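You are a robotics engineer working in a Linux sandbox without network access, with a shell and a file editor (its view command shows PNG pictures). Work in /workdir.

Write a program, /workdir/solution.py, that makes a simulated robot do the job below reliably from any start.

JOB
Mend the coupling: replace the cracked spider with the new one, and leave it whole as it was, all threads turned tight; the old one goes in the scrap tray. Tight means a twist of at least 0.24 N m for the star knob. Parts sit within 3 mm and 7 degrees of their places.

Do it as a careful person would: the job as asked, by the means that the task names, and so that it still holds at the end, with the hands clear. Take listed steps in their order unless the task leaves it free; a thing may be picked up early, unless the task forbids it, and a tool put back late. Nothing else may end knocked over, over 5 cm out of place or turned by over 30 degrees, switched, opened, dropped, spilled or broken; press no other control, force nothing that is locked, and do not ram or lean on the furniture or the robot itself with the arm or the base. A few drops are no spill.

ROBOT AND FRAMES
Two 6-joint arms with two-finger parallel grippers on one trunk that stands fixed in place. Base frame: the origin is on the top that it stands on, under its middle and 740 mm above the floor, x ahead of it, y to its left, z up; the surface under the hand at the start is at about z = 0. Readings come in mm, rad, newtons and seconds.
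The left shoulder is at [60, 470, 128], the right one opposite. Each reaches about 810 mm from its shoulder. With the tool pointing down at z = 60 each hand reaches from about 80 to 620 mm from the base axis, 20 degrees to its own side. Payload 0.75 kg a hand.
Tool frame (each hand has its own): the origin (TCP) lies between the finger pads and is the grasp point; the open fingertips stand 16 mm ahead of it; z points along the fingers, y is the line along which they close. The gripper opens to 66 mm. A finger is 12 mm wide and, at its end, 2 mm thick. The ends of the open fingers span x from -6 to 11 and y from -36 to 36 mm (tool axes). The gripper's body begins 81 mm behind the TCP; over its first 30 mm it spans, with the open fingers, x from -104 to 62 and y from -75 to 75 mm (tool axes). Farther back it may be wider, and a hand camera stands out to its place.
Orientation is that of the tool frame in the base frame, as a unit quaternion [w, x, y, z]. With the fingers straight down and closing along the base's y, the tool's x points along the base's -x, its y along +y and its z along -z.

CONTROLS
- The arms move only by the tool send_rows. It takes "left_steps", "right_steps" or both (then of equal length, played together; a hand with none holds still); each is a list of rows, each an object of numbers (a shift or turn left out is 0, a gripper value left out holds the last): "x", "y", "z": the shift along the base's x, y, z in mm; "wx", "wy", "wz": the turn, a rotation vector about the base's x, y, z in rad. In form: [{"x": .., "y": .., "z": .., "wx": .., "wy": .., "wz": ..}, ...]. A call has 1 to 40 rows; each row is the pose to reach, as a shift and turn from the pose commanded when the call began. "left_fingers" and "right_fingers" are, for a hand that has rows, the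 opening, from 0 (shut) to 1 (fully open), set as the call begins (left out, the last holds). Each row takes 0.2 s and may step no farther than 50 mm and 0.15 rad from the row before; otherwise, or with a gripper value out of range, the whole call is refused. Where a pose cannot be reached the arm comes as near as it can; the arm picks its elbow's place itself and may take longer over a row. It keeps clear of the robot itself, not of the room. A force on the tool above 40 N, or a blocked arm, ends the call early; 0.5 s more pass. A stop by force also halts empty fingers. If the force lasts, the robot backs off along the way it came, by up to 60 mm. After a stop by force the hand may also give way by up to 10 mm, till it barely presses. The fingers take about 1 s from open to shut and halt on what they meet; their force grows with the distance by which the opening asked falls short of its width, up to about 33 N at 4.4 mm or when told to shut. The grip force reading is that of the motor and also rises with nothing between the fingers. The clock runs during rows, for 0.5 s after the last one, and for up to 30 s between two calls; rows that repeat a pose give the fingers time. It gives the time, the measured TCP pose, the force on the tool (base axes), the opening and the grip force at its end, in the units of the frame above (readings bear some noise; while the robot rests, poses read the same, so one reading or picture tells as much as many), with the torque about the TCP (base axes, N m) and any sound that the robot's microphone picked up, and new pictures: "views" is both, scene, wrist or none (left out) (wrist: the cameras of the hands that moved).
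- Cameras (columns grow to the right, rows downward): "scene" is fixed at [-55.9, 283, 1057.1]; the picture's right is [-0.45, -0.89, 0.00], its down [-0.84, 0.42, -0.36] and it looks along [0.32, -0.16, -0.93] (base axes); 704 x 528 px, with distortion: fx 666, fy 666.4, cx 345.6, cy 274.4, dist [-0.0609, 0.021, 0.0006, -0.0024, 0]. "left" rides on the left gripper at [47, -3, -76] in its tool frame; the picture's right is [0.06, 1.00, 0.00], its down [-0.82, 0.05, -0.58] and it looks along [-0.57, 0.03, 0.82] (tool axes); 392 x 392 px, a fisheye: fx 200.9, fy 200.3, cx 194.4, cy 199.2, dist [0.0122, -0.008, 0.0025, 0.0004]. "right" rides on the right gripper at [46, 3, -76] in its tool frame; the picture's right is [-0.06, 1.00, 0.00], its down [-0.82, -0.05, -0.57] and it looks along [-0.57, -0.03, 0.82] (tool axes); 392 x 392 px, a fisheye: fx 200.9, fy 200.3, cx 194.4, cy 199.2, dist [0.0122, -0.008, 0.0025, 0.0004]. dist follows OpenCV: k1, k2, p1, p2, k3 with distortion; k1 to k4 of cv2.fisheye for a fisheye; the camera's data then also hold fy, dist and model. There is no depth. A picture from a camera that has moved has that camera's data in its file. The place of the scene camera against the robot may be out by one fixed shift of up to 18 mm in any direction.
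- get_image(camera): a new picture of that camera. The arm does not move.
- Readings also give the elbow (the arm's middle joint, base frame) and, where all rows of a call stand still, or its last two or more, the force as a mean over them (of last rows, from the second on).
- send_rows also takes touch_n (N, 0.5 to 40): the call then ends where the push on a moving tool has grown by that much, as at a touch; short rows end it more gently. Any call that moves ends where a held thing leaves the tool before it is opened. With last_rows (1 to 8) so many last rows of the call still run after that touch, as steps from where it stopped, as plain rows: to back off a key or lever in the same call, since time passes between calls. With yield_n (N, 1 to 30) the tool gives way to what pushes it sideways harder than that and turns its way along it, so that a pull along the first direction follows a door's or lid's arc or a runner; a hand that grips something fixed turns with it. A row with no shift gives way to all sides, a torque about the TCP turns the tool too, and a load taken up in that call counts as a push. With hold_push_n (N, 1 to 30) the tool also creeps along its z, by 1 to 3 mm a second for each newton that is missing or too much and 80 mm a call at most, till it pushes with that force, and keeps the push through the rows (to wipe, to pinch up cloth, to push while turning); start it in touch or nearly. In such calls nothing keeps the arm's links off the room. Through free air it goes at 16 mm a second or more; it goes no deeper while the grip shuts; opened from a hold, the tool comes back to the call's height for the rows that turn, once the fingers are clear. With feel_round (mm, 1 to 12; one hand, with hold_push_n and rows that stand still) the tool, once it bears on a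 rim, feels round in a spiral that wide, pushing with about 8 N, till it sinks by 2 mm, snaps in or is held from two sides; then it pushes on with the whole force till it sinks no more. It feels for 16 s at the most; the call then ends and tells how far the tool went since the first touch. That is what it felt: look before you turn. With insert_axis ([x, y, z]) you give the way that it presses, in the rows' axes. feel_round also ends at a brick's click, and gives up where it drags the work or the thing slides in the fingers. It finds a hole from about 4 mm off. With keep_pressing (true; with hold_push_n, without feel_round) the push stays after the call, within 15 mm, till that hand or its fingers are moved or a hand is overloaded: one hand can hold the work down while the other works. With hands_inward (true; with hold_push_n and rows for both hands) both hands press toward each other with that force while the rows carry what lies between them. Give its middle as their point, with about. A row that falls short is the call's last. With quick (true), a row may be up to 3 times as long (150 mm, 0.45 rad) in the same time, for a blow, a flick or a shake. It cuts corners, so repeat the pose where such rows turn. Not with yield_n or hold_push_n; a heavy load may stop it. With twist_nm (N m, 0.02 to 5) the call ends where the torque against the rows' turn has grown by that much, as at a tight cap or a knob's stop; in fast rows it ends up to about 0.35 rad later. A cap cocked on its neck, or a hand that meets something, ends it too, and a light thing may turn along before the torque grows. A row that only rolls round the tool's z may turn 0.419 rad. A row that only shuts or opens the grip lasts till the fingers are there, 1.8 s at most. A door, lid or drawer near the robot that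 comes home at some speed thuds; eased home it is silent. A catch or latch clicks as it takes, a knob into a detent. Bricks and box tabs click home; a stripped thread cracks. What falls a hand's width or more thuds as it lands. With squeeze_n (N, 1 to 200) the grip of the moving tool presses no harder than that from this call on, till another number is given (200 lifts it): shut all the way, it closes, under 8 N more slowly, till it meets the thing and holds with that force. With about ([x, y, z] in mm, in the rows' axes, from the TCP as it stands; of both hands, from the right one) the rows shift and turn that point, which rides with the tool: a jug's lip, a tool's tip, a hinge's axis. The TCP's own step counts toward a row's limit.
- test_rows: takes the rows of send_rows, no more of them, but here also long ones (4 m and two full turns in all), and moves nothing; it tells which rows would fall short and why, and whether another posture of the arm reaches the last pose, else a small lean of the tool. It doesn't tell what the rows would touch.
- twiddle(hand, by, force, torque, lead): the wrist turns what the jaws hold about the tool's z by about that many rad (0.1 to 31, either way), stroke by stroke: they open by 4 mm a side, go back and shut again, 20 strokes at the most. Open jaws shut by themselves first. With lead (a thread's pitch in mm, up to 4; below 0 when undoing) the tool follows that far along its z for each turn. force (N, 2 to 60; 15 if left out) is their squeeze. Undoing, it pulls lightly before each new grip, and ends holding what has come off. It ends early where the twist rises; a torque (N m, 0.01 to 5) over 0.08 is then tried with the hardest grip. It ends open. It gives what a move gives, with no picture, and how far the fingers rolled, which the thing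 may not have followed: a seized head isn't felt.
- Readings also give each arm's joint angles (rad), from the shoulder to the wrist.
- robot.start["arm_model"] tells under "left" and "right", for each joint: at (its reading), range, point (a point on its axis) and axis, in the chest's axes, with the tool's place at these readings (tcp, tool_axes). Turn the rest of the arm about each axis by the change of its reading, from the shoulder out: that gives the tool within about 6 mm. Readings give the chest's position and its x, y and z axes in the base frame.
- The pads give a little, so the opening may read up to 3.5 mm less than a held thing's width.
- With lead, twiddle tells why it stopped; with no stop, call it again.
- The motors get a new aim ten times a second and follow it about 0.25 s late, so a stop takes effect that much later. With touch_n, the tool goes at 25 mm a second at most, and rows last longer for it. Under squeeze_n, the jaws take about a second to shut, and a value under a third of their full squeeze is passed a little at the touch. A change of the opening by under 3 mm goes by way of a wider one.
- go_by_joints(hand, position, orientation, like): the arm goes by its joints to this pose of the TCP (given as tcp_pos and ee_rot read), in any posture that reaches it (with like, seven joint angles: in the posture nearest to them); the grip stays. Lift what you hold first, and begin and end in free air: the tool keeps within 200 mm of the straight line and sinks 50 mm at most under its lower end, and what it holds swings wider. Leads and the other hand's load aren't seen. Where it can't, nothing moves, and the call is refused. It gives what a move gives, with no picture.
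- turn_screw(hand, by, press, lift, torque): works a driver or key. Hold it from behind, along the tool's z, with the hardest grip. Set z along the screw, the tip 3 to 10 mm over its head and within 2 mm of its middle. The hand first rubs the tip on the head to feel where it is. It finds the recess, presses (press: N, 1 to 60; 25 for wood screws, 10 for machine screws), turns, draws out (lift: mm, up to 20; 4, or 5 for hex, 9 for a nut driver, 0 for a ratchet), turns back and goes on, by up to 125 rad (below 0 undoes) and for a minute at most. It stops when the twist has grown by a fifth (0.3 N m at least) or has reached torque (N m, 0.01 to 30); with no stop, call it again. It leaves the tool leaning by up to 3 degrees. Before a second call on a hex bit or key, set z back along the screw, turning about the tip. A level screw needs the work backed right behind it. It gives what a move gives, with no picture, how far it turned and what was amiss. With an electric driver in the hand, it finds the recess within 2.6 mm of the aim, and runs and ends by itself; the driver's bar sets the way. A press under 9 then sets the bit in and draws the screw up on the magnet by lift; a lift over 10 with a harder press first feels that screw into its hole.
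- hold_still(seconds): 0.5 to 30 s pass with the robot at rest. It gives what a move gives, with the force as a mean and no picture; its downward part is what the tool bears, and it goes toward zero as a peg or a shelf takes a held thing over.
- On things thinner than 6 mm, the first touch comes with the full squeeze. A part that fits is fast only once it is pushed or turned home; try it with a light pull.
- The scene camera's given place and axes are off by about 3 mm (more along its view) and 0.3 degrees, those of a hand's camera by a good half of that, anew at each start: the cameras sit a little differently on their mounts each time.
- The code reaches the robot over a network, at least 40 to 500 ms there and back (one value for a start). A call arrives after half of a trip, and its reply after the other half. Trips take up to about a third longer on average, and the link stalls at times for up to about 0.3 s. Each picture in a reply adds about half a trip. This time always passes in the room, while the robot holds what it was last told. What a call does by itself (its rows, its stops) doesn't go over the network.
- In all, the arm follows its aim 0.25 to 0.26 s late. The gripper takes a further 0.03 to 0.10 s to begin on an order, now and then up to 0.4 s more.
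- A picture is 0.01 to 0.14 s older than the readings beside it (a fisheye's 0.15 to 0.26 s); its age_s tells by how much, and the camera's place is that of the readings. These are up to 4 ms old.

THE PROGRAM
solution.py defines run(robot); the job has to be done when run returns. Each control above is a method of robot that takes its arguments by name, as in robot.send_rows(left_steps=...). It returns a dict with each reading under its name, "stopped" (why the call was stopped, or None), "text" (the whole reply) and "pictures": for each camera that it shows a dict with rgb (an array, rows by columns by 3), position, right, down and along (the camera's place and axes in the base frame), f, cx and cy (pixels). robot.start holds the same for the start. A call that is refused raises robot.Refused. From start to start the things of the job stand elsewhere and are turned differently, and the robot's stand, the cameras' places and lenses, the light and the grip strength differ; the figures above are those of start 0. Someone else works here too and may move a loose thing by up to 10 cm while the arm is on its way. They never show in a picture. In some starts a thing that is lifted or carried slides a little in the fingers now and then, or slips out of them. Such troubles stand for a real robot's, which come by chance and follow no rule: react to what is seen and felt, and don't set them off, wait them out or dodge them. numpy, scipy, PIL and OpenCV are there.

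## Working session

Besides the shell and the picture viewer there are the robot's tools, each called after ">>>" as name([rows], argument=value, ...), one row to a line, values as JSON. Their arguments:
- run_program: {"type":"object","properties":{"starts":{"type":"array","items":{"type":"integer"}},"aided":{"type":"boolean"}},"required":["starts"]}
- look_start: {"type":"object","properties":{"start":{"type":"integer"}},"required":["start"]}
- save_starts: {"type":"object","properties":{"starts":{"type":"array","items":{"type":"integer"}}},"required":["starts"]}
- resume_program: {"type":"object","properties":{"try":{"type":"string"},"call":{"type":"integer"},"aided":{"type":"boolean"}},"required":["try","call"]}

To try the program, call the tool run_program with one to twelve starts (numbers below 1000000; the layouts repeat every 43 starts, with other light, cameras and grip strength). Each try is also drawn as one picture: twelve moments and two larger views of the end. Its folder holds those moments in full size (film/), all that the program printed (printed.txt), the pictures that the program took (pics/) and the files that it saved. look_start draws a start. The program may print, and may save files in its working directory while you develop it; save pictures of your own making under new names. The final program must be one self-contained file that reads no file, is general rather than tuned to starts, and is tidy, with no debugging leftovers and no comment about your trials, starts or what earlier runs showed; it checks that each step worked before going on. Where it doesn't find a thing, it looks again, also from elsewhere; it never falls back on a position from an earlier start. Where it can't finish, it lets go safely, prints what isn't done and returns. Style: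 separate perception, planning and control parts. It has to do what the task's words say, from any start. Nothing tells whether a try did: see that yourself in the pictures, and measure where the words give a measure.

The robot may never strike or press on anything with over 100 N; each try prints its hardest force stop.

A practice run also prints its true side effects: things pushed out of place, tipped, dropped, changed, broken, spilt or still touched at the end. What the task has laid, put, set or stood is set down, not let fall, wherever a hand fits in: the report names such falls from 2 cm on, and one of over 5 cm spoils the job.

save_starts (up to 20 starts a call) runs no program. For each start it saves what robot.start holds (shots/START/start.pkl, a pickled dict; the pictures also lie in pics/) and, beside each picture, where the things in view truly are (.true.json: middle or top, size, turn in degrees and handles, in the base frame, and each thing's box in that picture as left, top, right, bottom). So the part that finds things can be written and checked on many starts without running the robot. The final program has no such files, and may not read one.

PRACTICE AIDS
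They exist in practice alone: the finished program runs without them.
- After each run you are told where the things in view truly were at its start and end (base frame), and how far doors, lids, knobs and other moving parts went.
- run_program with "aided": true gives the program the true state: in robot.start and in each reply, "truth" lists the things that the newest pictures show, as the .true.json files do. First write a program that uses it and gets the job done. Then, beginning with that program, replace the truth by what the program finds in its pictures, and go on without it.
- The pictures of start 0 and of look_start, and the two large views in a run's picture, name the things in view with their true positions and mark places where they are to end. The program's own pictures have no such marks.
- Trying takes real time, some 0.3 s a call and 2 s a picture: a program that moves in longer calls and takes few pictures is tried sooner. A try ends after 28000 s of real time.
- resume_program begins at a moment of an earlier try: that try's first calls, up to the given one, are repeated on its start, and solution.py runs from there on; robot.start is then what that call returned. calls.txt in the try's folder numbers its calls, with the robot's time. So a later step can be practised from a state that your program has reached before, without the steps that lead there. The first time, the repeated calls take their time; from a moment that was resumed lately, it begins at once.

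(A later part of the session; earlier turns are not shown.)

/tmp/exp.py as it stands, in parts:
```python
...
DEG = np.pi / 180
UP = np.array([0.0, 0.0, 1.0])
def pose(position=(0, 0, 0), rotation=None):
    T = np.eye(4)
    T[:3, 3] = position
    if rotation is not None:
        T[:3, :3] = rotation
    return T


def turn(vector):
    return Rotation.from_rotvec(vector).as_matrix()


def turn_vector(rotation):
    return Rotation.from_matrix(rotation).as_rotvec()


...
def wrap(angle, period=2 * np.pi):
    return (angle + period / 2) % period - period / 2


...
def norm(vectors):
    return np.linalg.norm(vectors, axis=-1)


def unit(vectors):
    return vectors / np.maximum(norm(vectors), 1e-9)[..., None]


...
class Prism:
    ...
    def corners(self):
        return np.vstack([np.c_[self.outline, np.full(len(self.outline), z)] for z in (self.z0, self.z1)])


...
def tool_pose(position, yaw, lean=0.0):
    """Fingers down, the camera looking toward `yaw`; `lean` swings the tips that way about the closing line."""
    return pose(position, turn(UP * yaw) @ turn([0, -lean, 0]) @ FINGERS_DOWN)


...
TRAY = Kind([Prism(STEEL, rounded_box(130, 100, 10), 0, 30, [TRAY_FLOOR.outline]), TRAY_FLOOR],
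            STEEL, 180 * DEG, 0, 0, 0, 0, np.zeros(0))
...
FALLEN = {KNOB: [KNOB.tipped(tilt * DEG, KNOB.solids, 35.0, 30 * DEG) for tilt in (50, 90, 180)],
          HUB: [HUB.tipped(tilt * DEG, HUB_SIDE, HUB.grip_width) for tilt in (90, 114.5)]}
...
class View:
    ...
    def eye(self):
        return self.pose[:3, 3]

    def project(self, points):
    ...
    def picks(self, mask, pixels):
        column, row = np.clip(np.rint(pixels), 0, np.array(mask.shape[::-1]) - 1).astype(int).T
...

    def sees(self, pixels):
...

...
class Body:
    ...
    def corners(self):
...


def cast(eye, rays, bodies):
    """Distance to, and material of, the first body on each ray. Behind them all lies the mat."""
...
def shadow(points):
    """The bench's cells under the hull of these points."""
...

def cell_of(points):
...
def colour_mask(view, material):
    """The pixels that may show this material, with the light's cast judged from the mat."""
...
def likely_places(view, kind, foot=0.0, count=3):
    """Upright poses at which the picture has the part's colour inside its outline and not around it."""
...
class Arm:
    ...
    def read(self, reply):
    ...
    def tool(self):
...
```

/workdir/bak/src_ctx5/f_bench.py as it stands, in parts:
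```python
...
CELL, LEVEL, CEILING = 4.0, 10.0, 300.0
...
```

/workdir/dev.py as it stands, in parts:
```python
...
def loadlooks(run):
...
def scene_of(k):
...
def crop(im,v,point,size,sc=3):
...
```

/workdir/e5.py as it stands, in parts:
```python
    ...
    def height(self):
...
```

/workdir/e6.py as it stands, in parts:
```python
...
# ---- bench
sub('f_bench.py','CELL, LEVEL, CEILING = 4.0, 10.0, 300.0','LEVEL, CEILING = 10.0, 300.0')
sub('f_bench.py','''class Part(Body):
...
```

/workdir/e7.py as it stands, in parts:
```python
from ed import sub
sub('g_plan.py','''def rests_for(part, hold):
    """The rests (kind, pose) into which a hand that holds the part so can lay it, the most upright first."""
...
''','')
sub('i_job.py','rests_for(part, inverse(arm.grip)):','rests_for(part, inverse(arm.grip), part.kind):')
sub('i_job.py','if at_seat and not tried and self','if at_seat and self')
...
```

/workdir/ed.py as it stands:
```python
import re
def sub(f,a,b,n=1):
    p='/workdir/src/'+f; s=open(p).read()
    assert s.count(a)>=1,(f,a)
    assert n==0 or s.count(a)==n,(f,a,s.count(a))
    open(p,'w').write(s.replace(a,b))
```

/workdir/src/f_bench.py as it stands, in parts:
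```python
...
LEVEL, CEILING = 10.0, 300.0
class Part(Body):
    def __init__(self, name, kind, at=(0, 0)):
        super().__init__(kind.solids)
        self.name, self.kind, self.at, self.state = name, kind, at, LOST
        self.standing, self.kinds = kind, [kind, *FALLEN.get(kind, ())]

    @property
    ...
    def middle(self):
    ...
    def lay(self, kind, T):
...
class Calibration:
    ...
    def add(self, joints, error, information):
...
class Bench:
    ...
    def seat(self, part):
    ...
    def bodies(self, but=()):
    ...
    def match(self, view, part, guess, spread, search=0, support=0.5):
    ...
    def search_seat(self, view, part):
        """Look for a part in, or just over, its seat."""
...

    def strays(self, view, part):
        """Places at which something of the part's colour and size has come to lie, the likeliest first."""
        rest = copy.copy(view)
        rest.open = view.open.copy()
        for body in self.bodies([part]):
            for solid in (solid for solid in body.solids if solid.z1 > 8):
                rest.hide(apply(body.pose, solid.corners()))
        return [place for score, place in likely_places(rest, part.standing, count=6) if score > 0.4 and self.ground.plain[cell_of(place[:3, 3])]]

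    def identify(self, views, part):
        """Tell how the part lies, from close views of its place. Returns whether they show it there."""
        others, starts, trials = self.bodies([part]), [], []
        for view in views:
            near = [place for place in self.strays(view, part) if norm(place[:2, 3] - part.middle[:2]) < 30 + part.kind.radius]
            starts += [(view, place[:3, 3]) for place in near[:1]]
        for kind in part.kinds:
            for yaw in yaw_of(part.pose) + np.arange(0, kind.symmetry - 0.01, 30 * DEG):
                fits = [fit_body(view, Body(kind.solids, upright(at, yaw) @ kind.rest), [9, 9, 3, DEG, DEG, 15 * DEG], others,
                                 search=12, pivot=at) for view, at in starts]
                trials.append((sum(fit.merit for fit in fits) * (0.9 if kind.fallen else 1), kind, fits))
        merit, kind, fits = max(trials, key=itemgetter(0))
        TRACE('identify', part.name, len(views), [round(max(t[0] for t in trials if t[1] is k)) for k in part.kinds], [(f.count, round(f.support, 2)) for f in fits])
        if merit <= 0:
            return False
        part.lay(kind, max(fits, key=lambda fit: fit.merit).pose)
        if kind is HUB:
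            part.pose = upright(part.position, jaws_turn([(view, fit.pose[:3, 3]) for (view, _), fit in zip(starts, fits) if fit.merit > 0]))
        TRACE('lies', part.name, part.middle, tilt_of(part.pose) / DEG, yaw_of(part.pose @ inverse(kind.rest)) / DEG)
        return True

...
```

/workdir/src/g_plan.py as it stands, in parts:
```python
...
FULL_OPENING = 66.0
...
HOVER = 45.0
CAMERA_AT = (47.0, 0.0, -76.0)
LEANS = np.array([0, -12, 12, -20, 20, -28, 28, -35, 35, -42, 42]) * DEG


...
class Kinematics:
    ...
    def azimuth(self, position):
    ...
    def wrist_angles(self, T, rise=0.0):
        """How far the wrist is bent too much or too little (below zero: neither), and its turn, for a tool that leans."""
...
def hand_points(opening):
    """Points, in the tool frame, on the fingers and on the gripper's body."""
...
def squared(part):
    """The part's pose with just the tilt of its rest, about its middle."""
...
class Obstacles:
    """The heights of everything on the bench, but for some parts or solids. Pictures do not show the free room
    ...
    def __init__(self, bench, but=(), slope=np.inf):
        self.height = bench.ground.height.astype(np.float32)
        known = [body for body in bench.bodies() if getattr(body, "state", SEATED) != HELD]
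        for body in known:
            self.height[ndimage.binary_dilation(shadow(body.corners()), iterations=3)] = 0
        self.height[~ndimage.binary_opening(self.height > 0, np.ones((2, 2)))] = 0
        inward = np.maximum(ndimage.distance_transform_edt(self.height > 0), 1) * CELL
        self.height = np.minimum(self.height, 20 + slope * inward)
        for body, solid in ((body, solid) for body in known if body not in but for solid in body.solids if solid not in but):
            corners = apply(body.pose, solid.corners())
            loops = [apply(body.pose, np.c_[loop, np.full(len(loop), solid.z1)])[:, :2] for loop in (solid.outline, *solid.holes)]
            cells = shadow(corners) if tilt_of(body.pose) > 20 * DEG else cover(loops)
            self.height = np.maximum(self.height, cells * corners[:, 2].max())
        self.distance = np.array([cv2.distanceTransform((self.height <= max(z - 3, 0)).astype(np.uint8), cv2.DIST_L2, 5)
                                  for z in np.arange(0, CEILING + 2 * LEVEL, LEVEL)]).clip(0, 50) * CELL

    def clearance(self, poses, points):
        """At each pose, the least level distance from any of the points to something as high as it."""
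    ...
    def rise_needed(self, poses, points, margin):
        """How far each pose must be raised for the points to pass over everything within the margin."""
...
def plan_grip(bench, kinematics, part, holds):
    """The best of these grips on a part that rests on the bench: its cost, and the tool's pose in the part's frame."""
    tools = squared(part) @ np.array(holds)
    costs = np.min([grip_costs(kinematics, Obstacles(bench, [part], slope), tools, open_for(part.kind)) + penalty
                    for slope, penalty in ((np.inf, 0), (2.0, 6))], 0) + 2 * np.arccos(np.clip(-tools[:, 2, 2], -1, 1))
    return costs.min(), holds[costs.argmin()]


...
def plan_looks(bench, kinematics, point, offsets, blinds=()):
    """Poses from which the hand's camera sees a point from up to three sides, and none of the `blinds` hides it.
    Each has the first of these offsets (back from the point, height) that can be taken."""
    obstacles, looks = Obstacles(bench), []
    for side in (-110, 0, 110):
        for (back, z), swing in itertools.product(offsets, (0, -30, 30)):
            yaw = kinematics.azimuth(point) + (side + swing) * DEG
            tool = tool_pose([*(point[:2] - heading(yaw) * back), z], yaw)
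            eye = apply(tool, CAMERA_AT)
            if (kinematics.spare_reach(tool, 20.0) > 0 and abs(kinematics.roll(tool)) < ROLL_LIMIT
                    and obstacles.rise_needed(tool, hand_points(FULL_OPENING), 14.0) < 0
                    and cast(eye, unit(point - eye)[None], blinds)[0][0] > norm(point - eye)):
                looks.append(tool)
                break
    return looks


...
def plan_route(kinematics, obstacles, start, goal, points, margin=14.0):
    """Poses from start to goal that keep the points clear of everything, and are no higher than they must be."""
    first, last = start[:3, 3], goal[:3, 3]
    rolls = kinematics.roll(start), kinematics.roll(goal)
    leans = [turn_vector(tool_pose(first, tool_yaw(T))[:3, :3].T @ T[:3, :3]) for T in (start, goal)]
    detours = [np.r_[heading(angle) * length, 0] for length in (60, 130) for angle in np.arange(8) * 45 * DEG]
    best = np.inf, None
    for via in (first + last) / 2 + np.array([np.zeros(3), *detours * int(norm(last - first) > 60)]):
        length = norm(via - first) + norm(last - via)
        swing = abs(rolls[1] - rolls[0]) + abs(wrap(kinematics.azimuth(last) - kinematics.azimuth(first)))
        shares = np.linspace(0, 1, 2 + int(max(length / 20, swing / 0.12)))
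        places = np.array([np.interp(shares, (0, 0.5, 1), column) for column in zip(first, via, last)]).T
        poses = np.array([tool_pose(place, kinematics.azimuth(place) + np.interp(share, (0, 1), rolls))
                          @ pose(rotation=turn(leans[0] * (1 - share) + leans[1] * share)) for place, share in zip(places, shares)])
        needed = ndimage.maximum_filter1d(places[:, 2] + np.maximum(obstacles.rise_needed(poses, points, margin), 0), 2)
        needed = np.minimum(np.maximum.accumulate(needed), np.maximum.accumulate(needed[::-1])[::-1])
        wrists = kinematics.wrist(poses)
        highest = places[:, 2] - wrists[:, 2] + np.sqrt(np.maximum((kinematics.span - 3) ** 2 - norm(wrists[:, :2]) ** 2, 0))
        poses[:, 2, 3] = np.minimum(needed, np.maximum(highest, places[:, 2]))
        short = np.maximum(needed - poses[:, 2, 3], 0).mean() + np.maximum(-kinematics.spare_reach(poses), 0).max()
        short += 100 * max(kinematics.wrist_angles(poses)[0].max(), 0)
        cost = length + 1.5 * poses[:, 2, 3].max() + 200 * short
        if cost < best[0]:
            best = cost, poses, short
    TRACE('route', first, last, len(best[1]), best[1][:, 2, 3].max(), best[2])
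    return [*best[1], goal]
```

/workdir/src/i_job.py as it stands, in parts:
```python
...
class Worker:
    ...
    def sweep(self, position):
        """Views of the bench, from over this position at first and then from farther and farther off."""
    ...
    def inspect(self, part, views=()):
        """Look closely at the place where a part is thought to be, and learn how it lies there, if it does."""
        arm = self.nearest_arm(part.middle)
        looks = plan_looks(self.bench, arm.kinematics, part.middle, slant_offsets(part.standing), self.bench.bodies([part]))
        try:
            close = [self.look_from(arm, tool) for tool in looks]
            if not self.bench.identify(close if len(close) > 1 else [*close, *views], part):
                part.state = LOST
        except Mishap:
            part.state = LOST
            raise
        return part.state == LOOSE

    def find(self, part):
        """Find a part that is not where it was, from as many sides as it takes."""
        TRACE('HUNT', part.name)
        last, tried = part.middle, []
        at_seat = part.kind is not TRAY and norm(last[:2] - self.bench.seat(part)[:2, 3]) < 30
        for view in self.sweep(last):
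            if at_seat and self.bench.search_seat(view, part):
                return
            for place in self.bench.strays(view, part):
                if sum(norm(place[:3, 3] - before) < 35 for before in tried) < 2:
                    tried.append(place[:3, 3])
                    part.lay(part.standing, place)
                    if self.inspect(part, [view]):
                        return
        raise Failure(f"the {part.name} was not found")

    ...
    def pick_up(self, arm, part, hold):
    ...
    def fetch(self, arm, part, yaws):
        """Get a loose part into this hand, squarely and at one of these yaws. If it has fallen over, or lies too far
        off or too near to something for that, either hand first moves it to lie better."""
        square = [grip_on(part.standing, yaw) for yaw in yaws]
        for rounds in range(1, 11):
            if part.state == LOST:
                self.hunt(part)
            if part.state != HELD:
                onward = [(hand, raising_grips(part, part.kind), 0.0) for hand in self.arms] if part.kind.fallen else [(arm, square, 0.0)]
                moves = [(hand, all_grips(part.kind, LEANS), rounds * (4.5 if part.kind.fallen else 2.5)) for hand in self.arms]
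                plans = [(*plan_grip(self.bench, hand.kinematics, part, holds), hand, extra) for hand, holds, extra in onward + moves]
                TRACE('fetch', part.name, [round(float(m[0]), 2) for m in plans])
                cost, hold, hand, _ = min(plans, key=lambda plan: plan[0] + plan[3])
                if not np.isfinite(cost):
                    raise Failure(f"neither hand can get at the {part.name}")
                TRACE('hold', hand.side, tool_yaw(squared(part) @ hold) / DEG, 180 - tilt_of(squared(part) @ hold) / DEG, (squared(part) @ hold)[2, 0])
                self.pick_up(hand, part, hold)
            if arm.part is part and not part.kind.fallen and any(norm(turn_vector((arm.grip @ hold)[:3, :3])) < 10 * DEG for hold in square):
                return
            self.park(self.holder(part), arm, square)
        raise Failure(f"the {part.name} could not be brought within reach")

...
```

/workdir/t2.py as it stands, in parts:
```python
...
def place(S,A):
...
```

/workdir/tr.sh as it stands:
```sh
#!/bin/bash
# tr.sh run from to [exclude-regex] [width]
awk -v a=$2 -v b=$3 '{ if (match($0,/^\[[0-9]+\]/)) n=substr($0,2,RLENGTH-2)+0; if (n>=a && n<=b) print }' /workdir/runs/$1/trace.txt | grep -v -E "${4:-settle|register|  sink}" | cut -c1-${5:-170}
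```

```bash
cd /workdir && cat > e8.py <<'EOF'
from ed import sub
sub('f_bench.py','''    def strays(self, view, part):
        """Places at which something of the part's colour and size has come to lie, the likeliest first."""
''','''    def blobs(self, view, part):
        """Places at which something of the part's colour and size seems to have come to lie, the likeliest first."""
''')
sub('f_bench.py','''        return [place for score, place in likely_places(rest, part.standing, count=6) if score > 0.4 and self.ground.plain[cell_of(place[:3, 3])]]
''','''        return [place for score, place in likely_places(rest, part.standing, count=6) if score > 0.4 and self.ground.plain[cell_of(place[:3, 3])]]

    def strays(self, views, part):
        """Those blobs that a second view bears out, and at which none shows the bare mat; the nearest first."""
        places = [place for view in views[-4:] for place in self.blobs(view, part)]
        middles = np.array([place[:3, 3] + UP * 0.6 * part.standing.depth for place in places]).reshape(-1, 3)
        votes = np.zeros(len(places))
        for view in views:
            pixels = view.project(middles)
            shown = view.sees(pixels) & (cast(view.eye, unit(middles - view.eye), self.bodies([part]))[0] > norm(middles - view.eye))
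            near = ndimage.distance_transform_edt(~colour_mask(view, part.kind.colour))
            votes += shown * np.where(view.picks(near, pixels) * norm(middles - view.eye) / view.focal[0] < 7, 1, -3)
        return sorted(itertools.compress(places, votes > 1), key=lambda place: norm(place[:2, 3] - part.middle[:2]))
''')
sub('f_bench.py','for place in self.strays(view, part) if norm','for place in self.blobs(view, part) if norm')
EOF
python3 e8.py && cat > t34.py <<'EOF'
from dev import *
import dev,re,multiprocessing as mp
dev.TRACE=lambda *a:None
TN={'left star knob':'star knob','right star knob':'star knob','bridge':'bearing bridge'}
def hunts(run):
    L=open(f'runs/{run}/trace.txt').read().split('\n'); K=loadlooks(run); g0=[x for x in K if x['ground'] is not None][0]
    out=[]; seen=set()
    for i,l in enumerate(L):
        m=re.match(r'\[(\d+)\] HUNT (.*)',l)
        if not m: continue
        c,name=int(m[1]),m[2]; ks=[k for k in K if k['call']>c and k['held'] is None][:4]
        if not ks: continue
        tr=[t for k in ks for t in (k['truth'] or []) if t['name']==TN.get(name,name) and 'centre' in t]
        if not tr: continue
        last=ks[0]['parts'][name][1][:3,3]
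        others=[p[1][:2,3] for n,p in ks[0]['parts'].items() if n!=name and 'knob' in n and 'knob' in name]
        tr=[t for t in tr if all(norm(np.array(t['centre'][:2])-o)>25 for o in others)]
        if not tr: continue
        t=tr[0]; key=(name,tuple(np.round(np.array(t['centre'])/10)))
        if key in seen: continue
        seen.add(key); out.append((run,c,name,ks,t,g0))
    return out
def scene(ks,g0,name):
    v,b,P=scene_of(ks[0]); b.ground.plain=g0['ground']==0
    b0=scene_of(g0)[1]
    for body in b0.bodies(): b.ground.plain|=ndimage.binary_dilation(shadow(body.corners()),iterations=3)
    return [scene_of(k)[0] for k in ks],b,P[name]
def one(run):
    cv2.setNumThreads(1); res=[]
    for run,c,name,ks,t,g0 in hunts(run):
        V,b,part=scene(ks,g0,name); s=f"{run[9:]} [{c}] {name[-6:]} z{t['centre'][2]:.0f} t{t['tilt']}:"
        for n in range(1,len(V)+1):
            pl=b.strays(V[:n],part); d=[norm(p[:2,3]-t['centre'][:2]) for p in pl]
            s+=' |'+''.join('+' if x<40 else 'x' for x in d)
        res.append(s)
    return res
if __name__=='__main__':
    with mp.Pool(2) as p:
        R=sum(p.map(one,[d[5:] for d in sorted(glob.glob('runs/020_*'))]),[])
    for i in range(0,len(R),2): print(f'{R[i]:75}',*R[i+1:i+2])
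EOF
time python3 t34.py
```

```text
0 [82] r knob z11 t0: | |++ |+++ |+++                                       0 [199] er hub z37 t0: | |++ |+++xx |++++x
0 [261] spider z8 t0: | |++ |+++ |++++                                      10 [78] r knob z16 t90: | |++x |+++xxxx |++++xxxx
10 [148] r knob z16 t90: | | | |x                                           10 [225] er hub z112 t46: | | |x |xxx
12 [186] er hub z37 t0: | |++x |++x |+++                                    14 [149] r knob z13 t50: | | |++x |+++x
14 [178] bridge z131 t0: | |x |xxx |xxxx                                    14 [220] er hub z37 t0: | |++ |+++xx |++++xx
14 [284] spider z8 t0: | |++ |+++ |++++                                     14 [465] r knob z11 t180: |
17 [75] r knob z13 t50: | |++ |+++xxx |++++xxx                              17 [188] er hub z26 t90: | |++ |++++x |+++++x
17 [312] er hub z37 t0: | | |++xxx |+++xxx                                  17 [380] bridge z6 t0: | |++ |+++ |++++
17 [386] p tray z15 t0: | | |x |x                                           17 [455] r knob z11 t0: | |++xx |+++xx |++++xxxxxx
19 [135] r knob z-729 t180: | |xxxx |xxxxxxx |xxxxxxxxxx                    19 [272] er hub z37 t0: | |++ |++++xx |+++++xxx
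19 [407] bridge z6 t180: | |++ |+++ |++++                                   19 [415] p tray z15 t0: | | | |
19 [472] r knob z11 t180: | |++ |+++xxxx |++++xxxxx                         19 [500] r knob z16 t90: | |++xxx |+++xxxxxx |++++xxxxxx
19 [543] r knob z13 t49: | |++ |+++ |++++x                                  19 [581] r knob z13 t49: | |++x |+++x |++++x
19 [616] r knob z13 t49: | |++xx |+++xx |++++xx                             19 [753] r knob z13 t49: | |++xxx |+++xxxx |++++xxxxxx
19 [808] r knob z11 t0: | |++xxxx |+++xxxxx |++++xxxxxx                     2 [82] r knob z11 t180: | |++xx |+x++xxxx |++x++xxxx
2 [155] r knob z13 t50: | | | |                                             2 [206] bridge z6 t0: | |+ |++ |+++
2 [246] er hub z29 t131: | |++x |+++x |+++x                                 22 [77] r knob z13 t49: | |xx |xxx |x
22 [250] spider z8 t0: | |++x |+++x |++++x                                  4 [292] er hub z37 t0: | |++ |++++ |+++++xxx
4 [411] r knob z149 t9: | |xxxx |xxx |xxxxxxxxxx                            5 [175] bridge z6 t0: | |+ |++ |+++
5 [225] er hub z37 t0: | |++ |++++ |+++++x                                  5 [439] r knob z16 t90: | |++xx |++xxx |+++xxx
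5 [476] r knob z13 t50: | |++xxxx |+++xxxx |++++xxxxxxxxx                   5 [518] r knob z11 t0: | |++xxx |+++xxxxxx |++++xxxxxxx
7 [158] bridge z50 t90: | | | |                                             7 [203] er hub z37 t0: | |++x |++++xxx |+++++xxxx
8 [72] r knob z11 t180: | |x++ |x++xxx |x++xxxx                             8 [157] bridge z6 t0: | |++ |+++ |++++
8 [180] er hub z26 t90: | |++ |+++ |++++xxxx                                8 [308] er hub z26 t90: | |++ |+++ |++++
8 [339] er hub z37 t0: | |++ |+++xx |++++xx                                 8 [514] r knob z11 t180: | |++ |+++xxx |++++xxx
real	0m43.342s
user	1m24.470s
sys	0m0.689s
```

```bash
cd /workdir && cat > t35.py <<'EOF'
from t34 import *
for run,cs in (('020_start10',[78,148]),('020_start17',[380,386,455]),('020_start14',[178,220]),('020_start19',[272,415,472]),('020_start2',[155])):
    for run,c,name,ks,t,g0 in hunts(run):
        if c not in cs: continue
        V,b,part=scene(ks,g0,name)
        print(run[9:],c,name,t['centre'],'last',part.middle.round(),[v.eye.round().tolist() for v in V][:0],[p[:2,3].round().astype(int).tolist() for p in b.strays(V,part) if norm(p[:2,3]-t['centre'][:2])>40])
        if c in(148,386,415,155): print('    ',[[(round(s,2),p[:2,3].tolist(),bool(b.ground.plain[cell_of(p[:3,3])])) for s,p in likely_places(v,part.standing,count=6) if norm(p[:2,3]-t['centre'][:2])<40] for v in V])
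EOF
python3 t35.py; grep -h "TRUTH bearing" runs/020_start19/trace.txt | tail -2; ./tr.sh 020_start17 378 400 "settle|register|  sink|route" | head -20
```

```text
10 78 left star knob [175.0, 162.0, 16.0] last [189. 146.  89.] [] [[222, 55], [258, 55], [270, 28], [411, 1]]
10 148 right star knob [94.0, -261.0, 16.0] last [ 182. -141.  148.] [] [[132, -17]]
     [[], [], [], []]
17 380 bridge [413.0, 86.0, 6.0] last [365.  64. 105.] [] []
17 386 scrap tray [283.0, -123.0, 15.0] last [ 280. -129.   13.] [] [[384, -80]]
     [[(0.7, [282.0, -128.0], True)], [], [], []]
17 455 left star knob [268.0, 281.0, 11.0] last [272. 281.  15.] [] [[312, 148], [330, 127], [123, 385], [111, 370], [99, 31], [42, 52]]
14 178 bridge [295.0, -50.0, 131.0] last [283. -40. 170.] [] [[333, 88], [318, 103], [324, 130], [327, 157]]
14 220 upper hub [221.0, -182.0, 37.0] last [ 223. -200.   73.] [] [[450, 157], [462, 181]]
19 272 upper hub [381.0, -61.0, 37.0] last [384. -63.  63.] [] [[267, -95], [465, 31], [585, 43]]
19 415 scrap tray [396.0, -250.0, 15.0] last [ 397. -259.   14.] [] []
     [[(0.47, [399.0, -257.0], True)], [], [], []]
19 472 left star knob [347.0, 239.0, 11.0] last [276.  90. 170.] [] [[465, 61], [450, 193], [444, 250], [444, 259], [480, 523]]
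2 155 right star knob [424.0, -71.0, 13.0] last [ 261. -127.  183.] [] []
     [[], [], [], []]
[450]    TRUTH bearing bridge (295.0, 0.0, 132.0) -90.0 179 [125.0, 138.0]
[451]    TRUTH bearing bridge (295.0, 0.0, 131.0) -90.0 180 [125.0, 137.0]
[378] EVENT send_rows 813.8 [364.4, 64.3, 116.3] [234.1, -429.8, 289.9] stopped in row 8 (left hand): the held thing left the tool; the commanded pose is now the measured
[378]    TRUTH bearing bridge (413.0, 86.0, 6.0) -89.0 0 [0.0, 12.0]
[378] MISHAP the left arm was stopped: stopped in row 8 (left hand): the held thing left the tool; the commanded pose is now the measured one
[380] HUNT bridge
[386] identify bridge 2 [171] [(105, 0.91), (84, 0.91)]
[386] lies bridge [414.98  80.26   3.84] 0.26 89.87
[386] identify scrap tray 0 [0] []
[386] HUNT scrap tray
[387] identify scrap tray 1 [103] [(113, 0.92)]
[387] lies scrap tray [ 279.68 -128.32   14.22] 0.41 -4.63
[387] fetch bridge [0.78, 0.78, 2.34]
[387] hold left -90.13 0.0 0.0
[389] match bridge 208 0.91 [415.13  79.78  -0.84] 90.5 0.33
[393] match bridge 249 0.94 [415.05  79.62  -1.55] 90.47 0.12
[397] match bridge 263 0.92 [415.19  79.62  -1.49] 90.44 0.05
[397] at grip [-0.26  0.22 -2.74] [-0.04  0.17  0.1 ]
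[400] match bridge 269 0.91 [415.09  79.29  -1.52] 90.43 0.26
[400] at grip [ 0.06 -0.42  0.04] [-0.32  0.11 -0.07]
```

```bash
cd /workdir && cat > t33.py <<'EOF'
from dev import *
ims=[]
for run,calls in(('020_start19',[409,411,425,430,436,452]),('020_start17',[382,384,386,393,400,425])):
    K=loadlooks(run)
    for c in calls:
        k=min(K,key=lambda k:abs(k['call']-c)); v,b,P=scene_of(k)
        t=[t for t in k['truth'] or [] if t['name']=='bearing bridge']
        p=np.array(t[0]['centre']) if t else P['bridge'].middle
        im=cv2.resize(v.rgb[...,::-1].astype(np.uint8),None,fx=2,fy=2,interpolation=cv2.INTER_CUBIC)
        ims.append(crop(im,v,p,200,2))
cv2.imwrite('v/p.png',np.vstack([np.hstack(ims[i:i+6]) for i in range(0,12,6)]))
EOF
python3 t33.py
```

```text
(no output)
```

View /workdir/v/p.png

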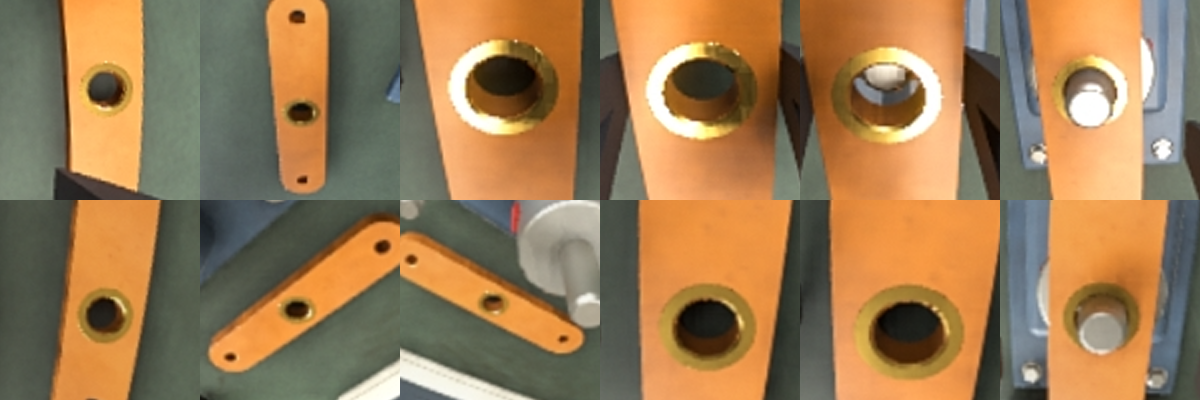

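```bash
cd /workdir && cat > e8.py <<'EOF'
from ed import sub
sub('g_plan.py','''CAMERA_AT = (47.0, 0.0, -76.0)
''','''CAMERA_AT = (47.0, 0.0, -76.0)
TRUNK_RADIUS = 32.0
''')
sub('g_plan.py','''        self.distance = np.array([cv2.distanceTransform((self.height <= max(z - 3, 0)).astype(np.uint8), cv2.DIST_L2, 5)
                                  for z in np.arange(0, CEILING + 2 * LEVEL, LEVEL)]).clip(0, 50) * CELL
''','''        self.height[[0, -1]] = self.height[:, [0, -1]] = CEILING
        beside_trunk = norm(bench.ground.grid) > TRUNK_RADIUS
        self.distance = np.array([cv2.distanceTransform((beside_trunk & (self.height <= max(z - 3, 0))).astype(np.uint8), cv2.DIST_L2, 5)
                                  for z in np.arange(0, CEILING + 2 * LEVEL, LEVEL)]).clip(0, 50) * CELL
''')
sub('g_plan.py','''                    and obstacles.rise_needed(tool, hand_points(FULL_OPENING), 14.0) < 0
''','''                    and obstacles.rise_needed(tool, hand, 14.0) < 0 and obstacles.clearance(tool, hand) > 12 and tool[0, 3] > 0
''')
sub('g_plan.py','''    obstacles, looks = Obstacles(bench), []
''','''    obstacles, hand, looks = Obstacles(bench), hand_points(FULL_OPENING), []
''')
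sub('g_plan.py','''    best = np.inf, None
    for via in (first + last) / 2 + np.array([np.zeros(3), *detours * int(norm(last - first) > 60)]):
        length = norm(via - first) + norm(last - via)
        swing = abs(rolls[1] - rolls[0]) + abs(wrap(kinematics.azimuth(last) - kinematics.azimuth(first)))
        shares = np.linspace(0, 1, 2 + int(max(length / 20, swing / 0.12)))
        places = np.array([np.interp(shares, (0, 0.5, 1), column) for column in zip(first, via, last)]).T
        poses = np.array([tool_pose(place, kinematics.azimuth(place) + np.interp(share, (0, 1), rolls))
                          @ pose(rotation=turn(leans[0] * (1 - share) + leans[1] * share)) for place, share in zip(places, shares)])
''','''    swing = abs(rolls[1] - rolls[0]) + abs(wrap(kinematics.azimuth(last) - kinematics.azimuth(first)))
    vias = (first + last) / 2 + np.array([np.zeros(3), *detours * int(norm(last - first) > 60 or swing > 1)])
    best = np.inf, None
    for via, haste in itertools.product(vias, (1, 4) if norm(np.array(leans)).max() > 0.2 else (1,)):   # in haste, the tool leans only near the ends
        length = norm(via - first) + norm(last - via)
        shares = np.linspace(0, 1, 2 + int(max(length / 20, swing / 0.12, 5 * haste - 5)))
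        places = np.array([np.interp(shares, (0, 0.5, 1), column) for column in zip(first, via, last)]).T
        tilts = turn(np.clip(1 - haste * np.c_[shares, 1 - shares], 0, 1) @ leans)
        poses = np.array([tool_pose(place, kinematics.azimuth(place) + np.interp(share, (0, 1), rolls)) @ pose(rotation=tilt)
                          for place, share, tilt in zip(places, shares, tilts)])
''')
sub('g_plan.py','''        short += 100 * max(kinematics.wrist_angles(poses)[0].max(), 0)
        cost = length + 1.5 * poses[:, 2, 3].max() + 200 * short
''','''        short += 100 * max(kinematics.wrist_angles(poses)[0].max(), 0) + np.maximum(4 - obstacles.clearance(poses, points), 0).max()
        cost = length + 1.5 * poses[:, 2, 3].max() + 200 * short + 10 * haste
''')
sub('g_plan.py','''    """The best of these grips on a part that rests on the bench: its cost, and the tool's pose in the part's frame."""
''','''    """The best of these grips on a part that rests on the bench: its cost, and the tool's pose in the part's frame.
    One that has been tried at this place before is less liked."""
''')
sub('g_plan.py','''    return costs.min(), holds[costs.argmin()]
''','''    for tried in part.reached_at:
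        costs += 2 * (norm(tools[:, :3, 3] - tried[:3, 3]) < 10) * (norm(turn_vector(tools[:, :3, :3] @ tried[:3, :3].T)) < 15 * DEG)
    return costs.min(), holds[costs.argmin()]
''')
sub('f_bench.py','''        self.standing, self.kinds = kind, [kind, *FALLEN.get(kind, ())]
''','''        self.standing, self.kinds, self.reached_at = kind, [kind, *FALLEN.get(kind, ())], []
''')
sub('i_job.py','''                self.pick_up(hand, part, hold)
''','''                part.reached_at.append(squared(part) @ hold)
                self.pick_up(hand, part, hold)
''')
sub('i_job.py','''        last, tried = part.middle, []
        at_seat = part.kind is not TRAY and norm(last[:2] - self.bench.seat(part)[:2, 3]) < 30
        for view in self.sweep(last):
            if at_seat and self.bench.search_seat(view, part):
                return
            for place in self.bench.strays(view, part):
                if sum(norm(place[:3, 3] - before) < 35 for before in tried) < 2:
                    tried.append(place[:3, 3])
                    part.lay(part.standing, place)
                    if self.inspect(part, [view]):
                        return
        raise''','''        last, views, tried = part.middle, [], []
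        at_seat = part.kind is not TRAY and norm(last[:2] - self.bench.seat(part)[:2, 3]) < 30

        def visits(place):
            return sum(norm(place[:3, 3] - before) < 35 for before in tried)

        for view in self.sweep(last):
            views.append(view)
            if at_seat and self.bench.search_seat(view, part):
                return
            place = min(self.bench.strays(views, part), key=lambda T: (visits(T), norm(T[:2, 3] - last[:2])), default=None)
            if place is not None and visits(place) < 2:
                tried.append(place[:3, 3])
                part.lay(part.standing, place)
                if self.inspect(part, views[-3:]):
                    return
        raise''')
sub('f_bench.py','''        """Those blobs that a second view bears out, and at which none shows the bare mat; the nearest first."""''',
'''        """Those blobs that a second view bears out, and at which none shows something else."""''')
sub('f_bench.py','''        return sorted(itertools.compress(places, votes > 1), key=lambda place: norm(place[:2, 3] - part.middle[:2]))
''','''        return list(itertools.compress(places, votes > 1))
''')
sub('i_job.py','''            if not self.bench.identify(close if len(close) > 1 else [*close, *views], part):
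''','''            views = close if len(close) > 1 else [*close, *views]
            if views and not self.bench.identify(views, part):
''')
EOF
python3 e8.py && time python3 t28.py 0 | grep -E "STRAIN|FAIL" | cut -c1-170
```

```text
0 knob 180 at [  46. -157.] looks 3: r0 >180 r42 >90 r0 STRAIN0.04 >50 r0 >0 r0 (5s)
10  hub 114 at [107.  77.] looks 2: l0 >90 l42 STRAIN0.03 >0 l0 >0 r0 (2s)
2 knob 180 at [109.  24.] looks 3: r12 >180 r42 >90 r0 STRAIN0.03 >50 r0 >0 r0 (6s)
4 knob 50 at [202.  52.] looks 2: FAIL neither hand can get at the right star knob (0s)
41  hub 114 at [  -2. -132.] looks 3: r35 STRAIN0.10 >90 r42 >0 r0 >0 l0 (2s)
41 knob 180 at [ -52. -142.] looks 3: r28 >180 r42 >90 r0 STRAIN0.04 >50 r0 >0 r0 (5s)
42  hub 114 at [-155.    1.] looks 2: l20 >90 l42 STRAIN0.03 >0 l0 (2s)
6 knob 90 at [ 199. -127.] looks 1: FAIL neither hand can get at the right star knob (0s)
7  hub 90 at [-78. 159.] looks 3: l12 >90 l42 STRAIN0.02 >0 l0 >0 r0 (3s)
8  hub 114 at [91. 67.] looks 2: l12 STRAIN0.05 >90 l42 >0 l0 (2s)
8 knob 180 at [ 84. -17.] looks 1: l12 >180 l42 STRAIN0.03 >90 l12 STRAIN0.02 >50 l0 STRAIN0.03 >0 l12 >0 r0 (4s)
8 knob 50 at [-49. 122.] looks 3: FAIL neither hand can get at the right star knob (0s)
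9 knob 180 at [-97.  50.] looks 3: l42 STRAIN0.02 >90 l12 >50 l0 >0 l0 >0 r0 (4s)
9 knob 180 at [ 32. 143.] looks 2: l35 STRAIN0.09 >180 l42 STRAIN0.02 >90 l12 >50 l0 >0 l0 >0 r0 (5s)
real	1m12.519s
user	2m11.313s
sys	0m2.429s
```

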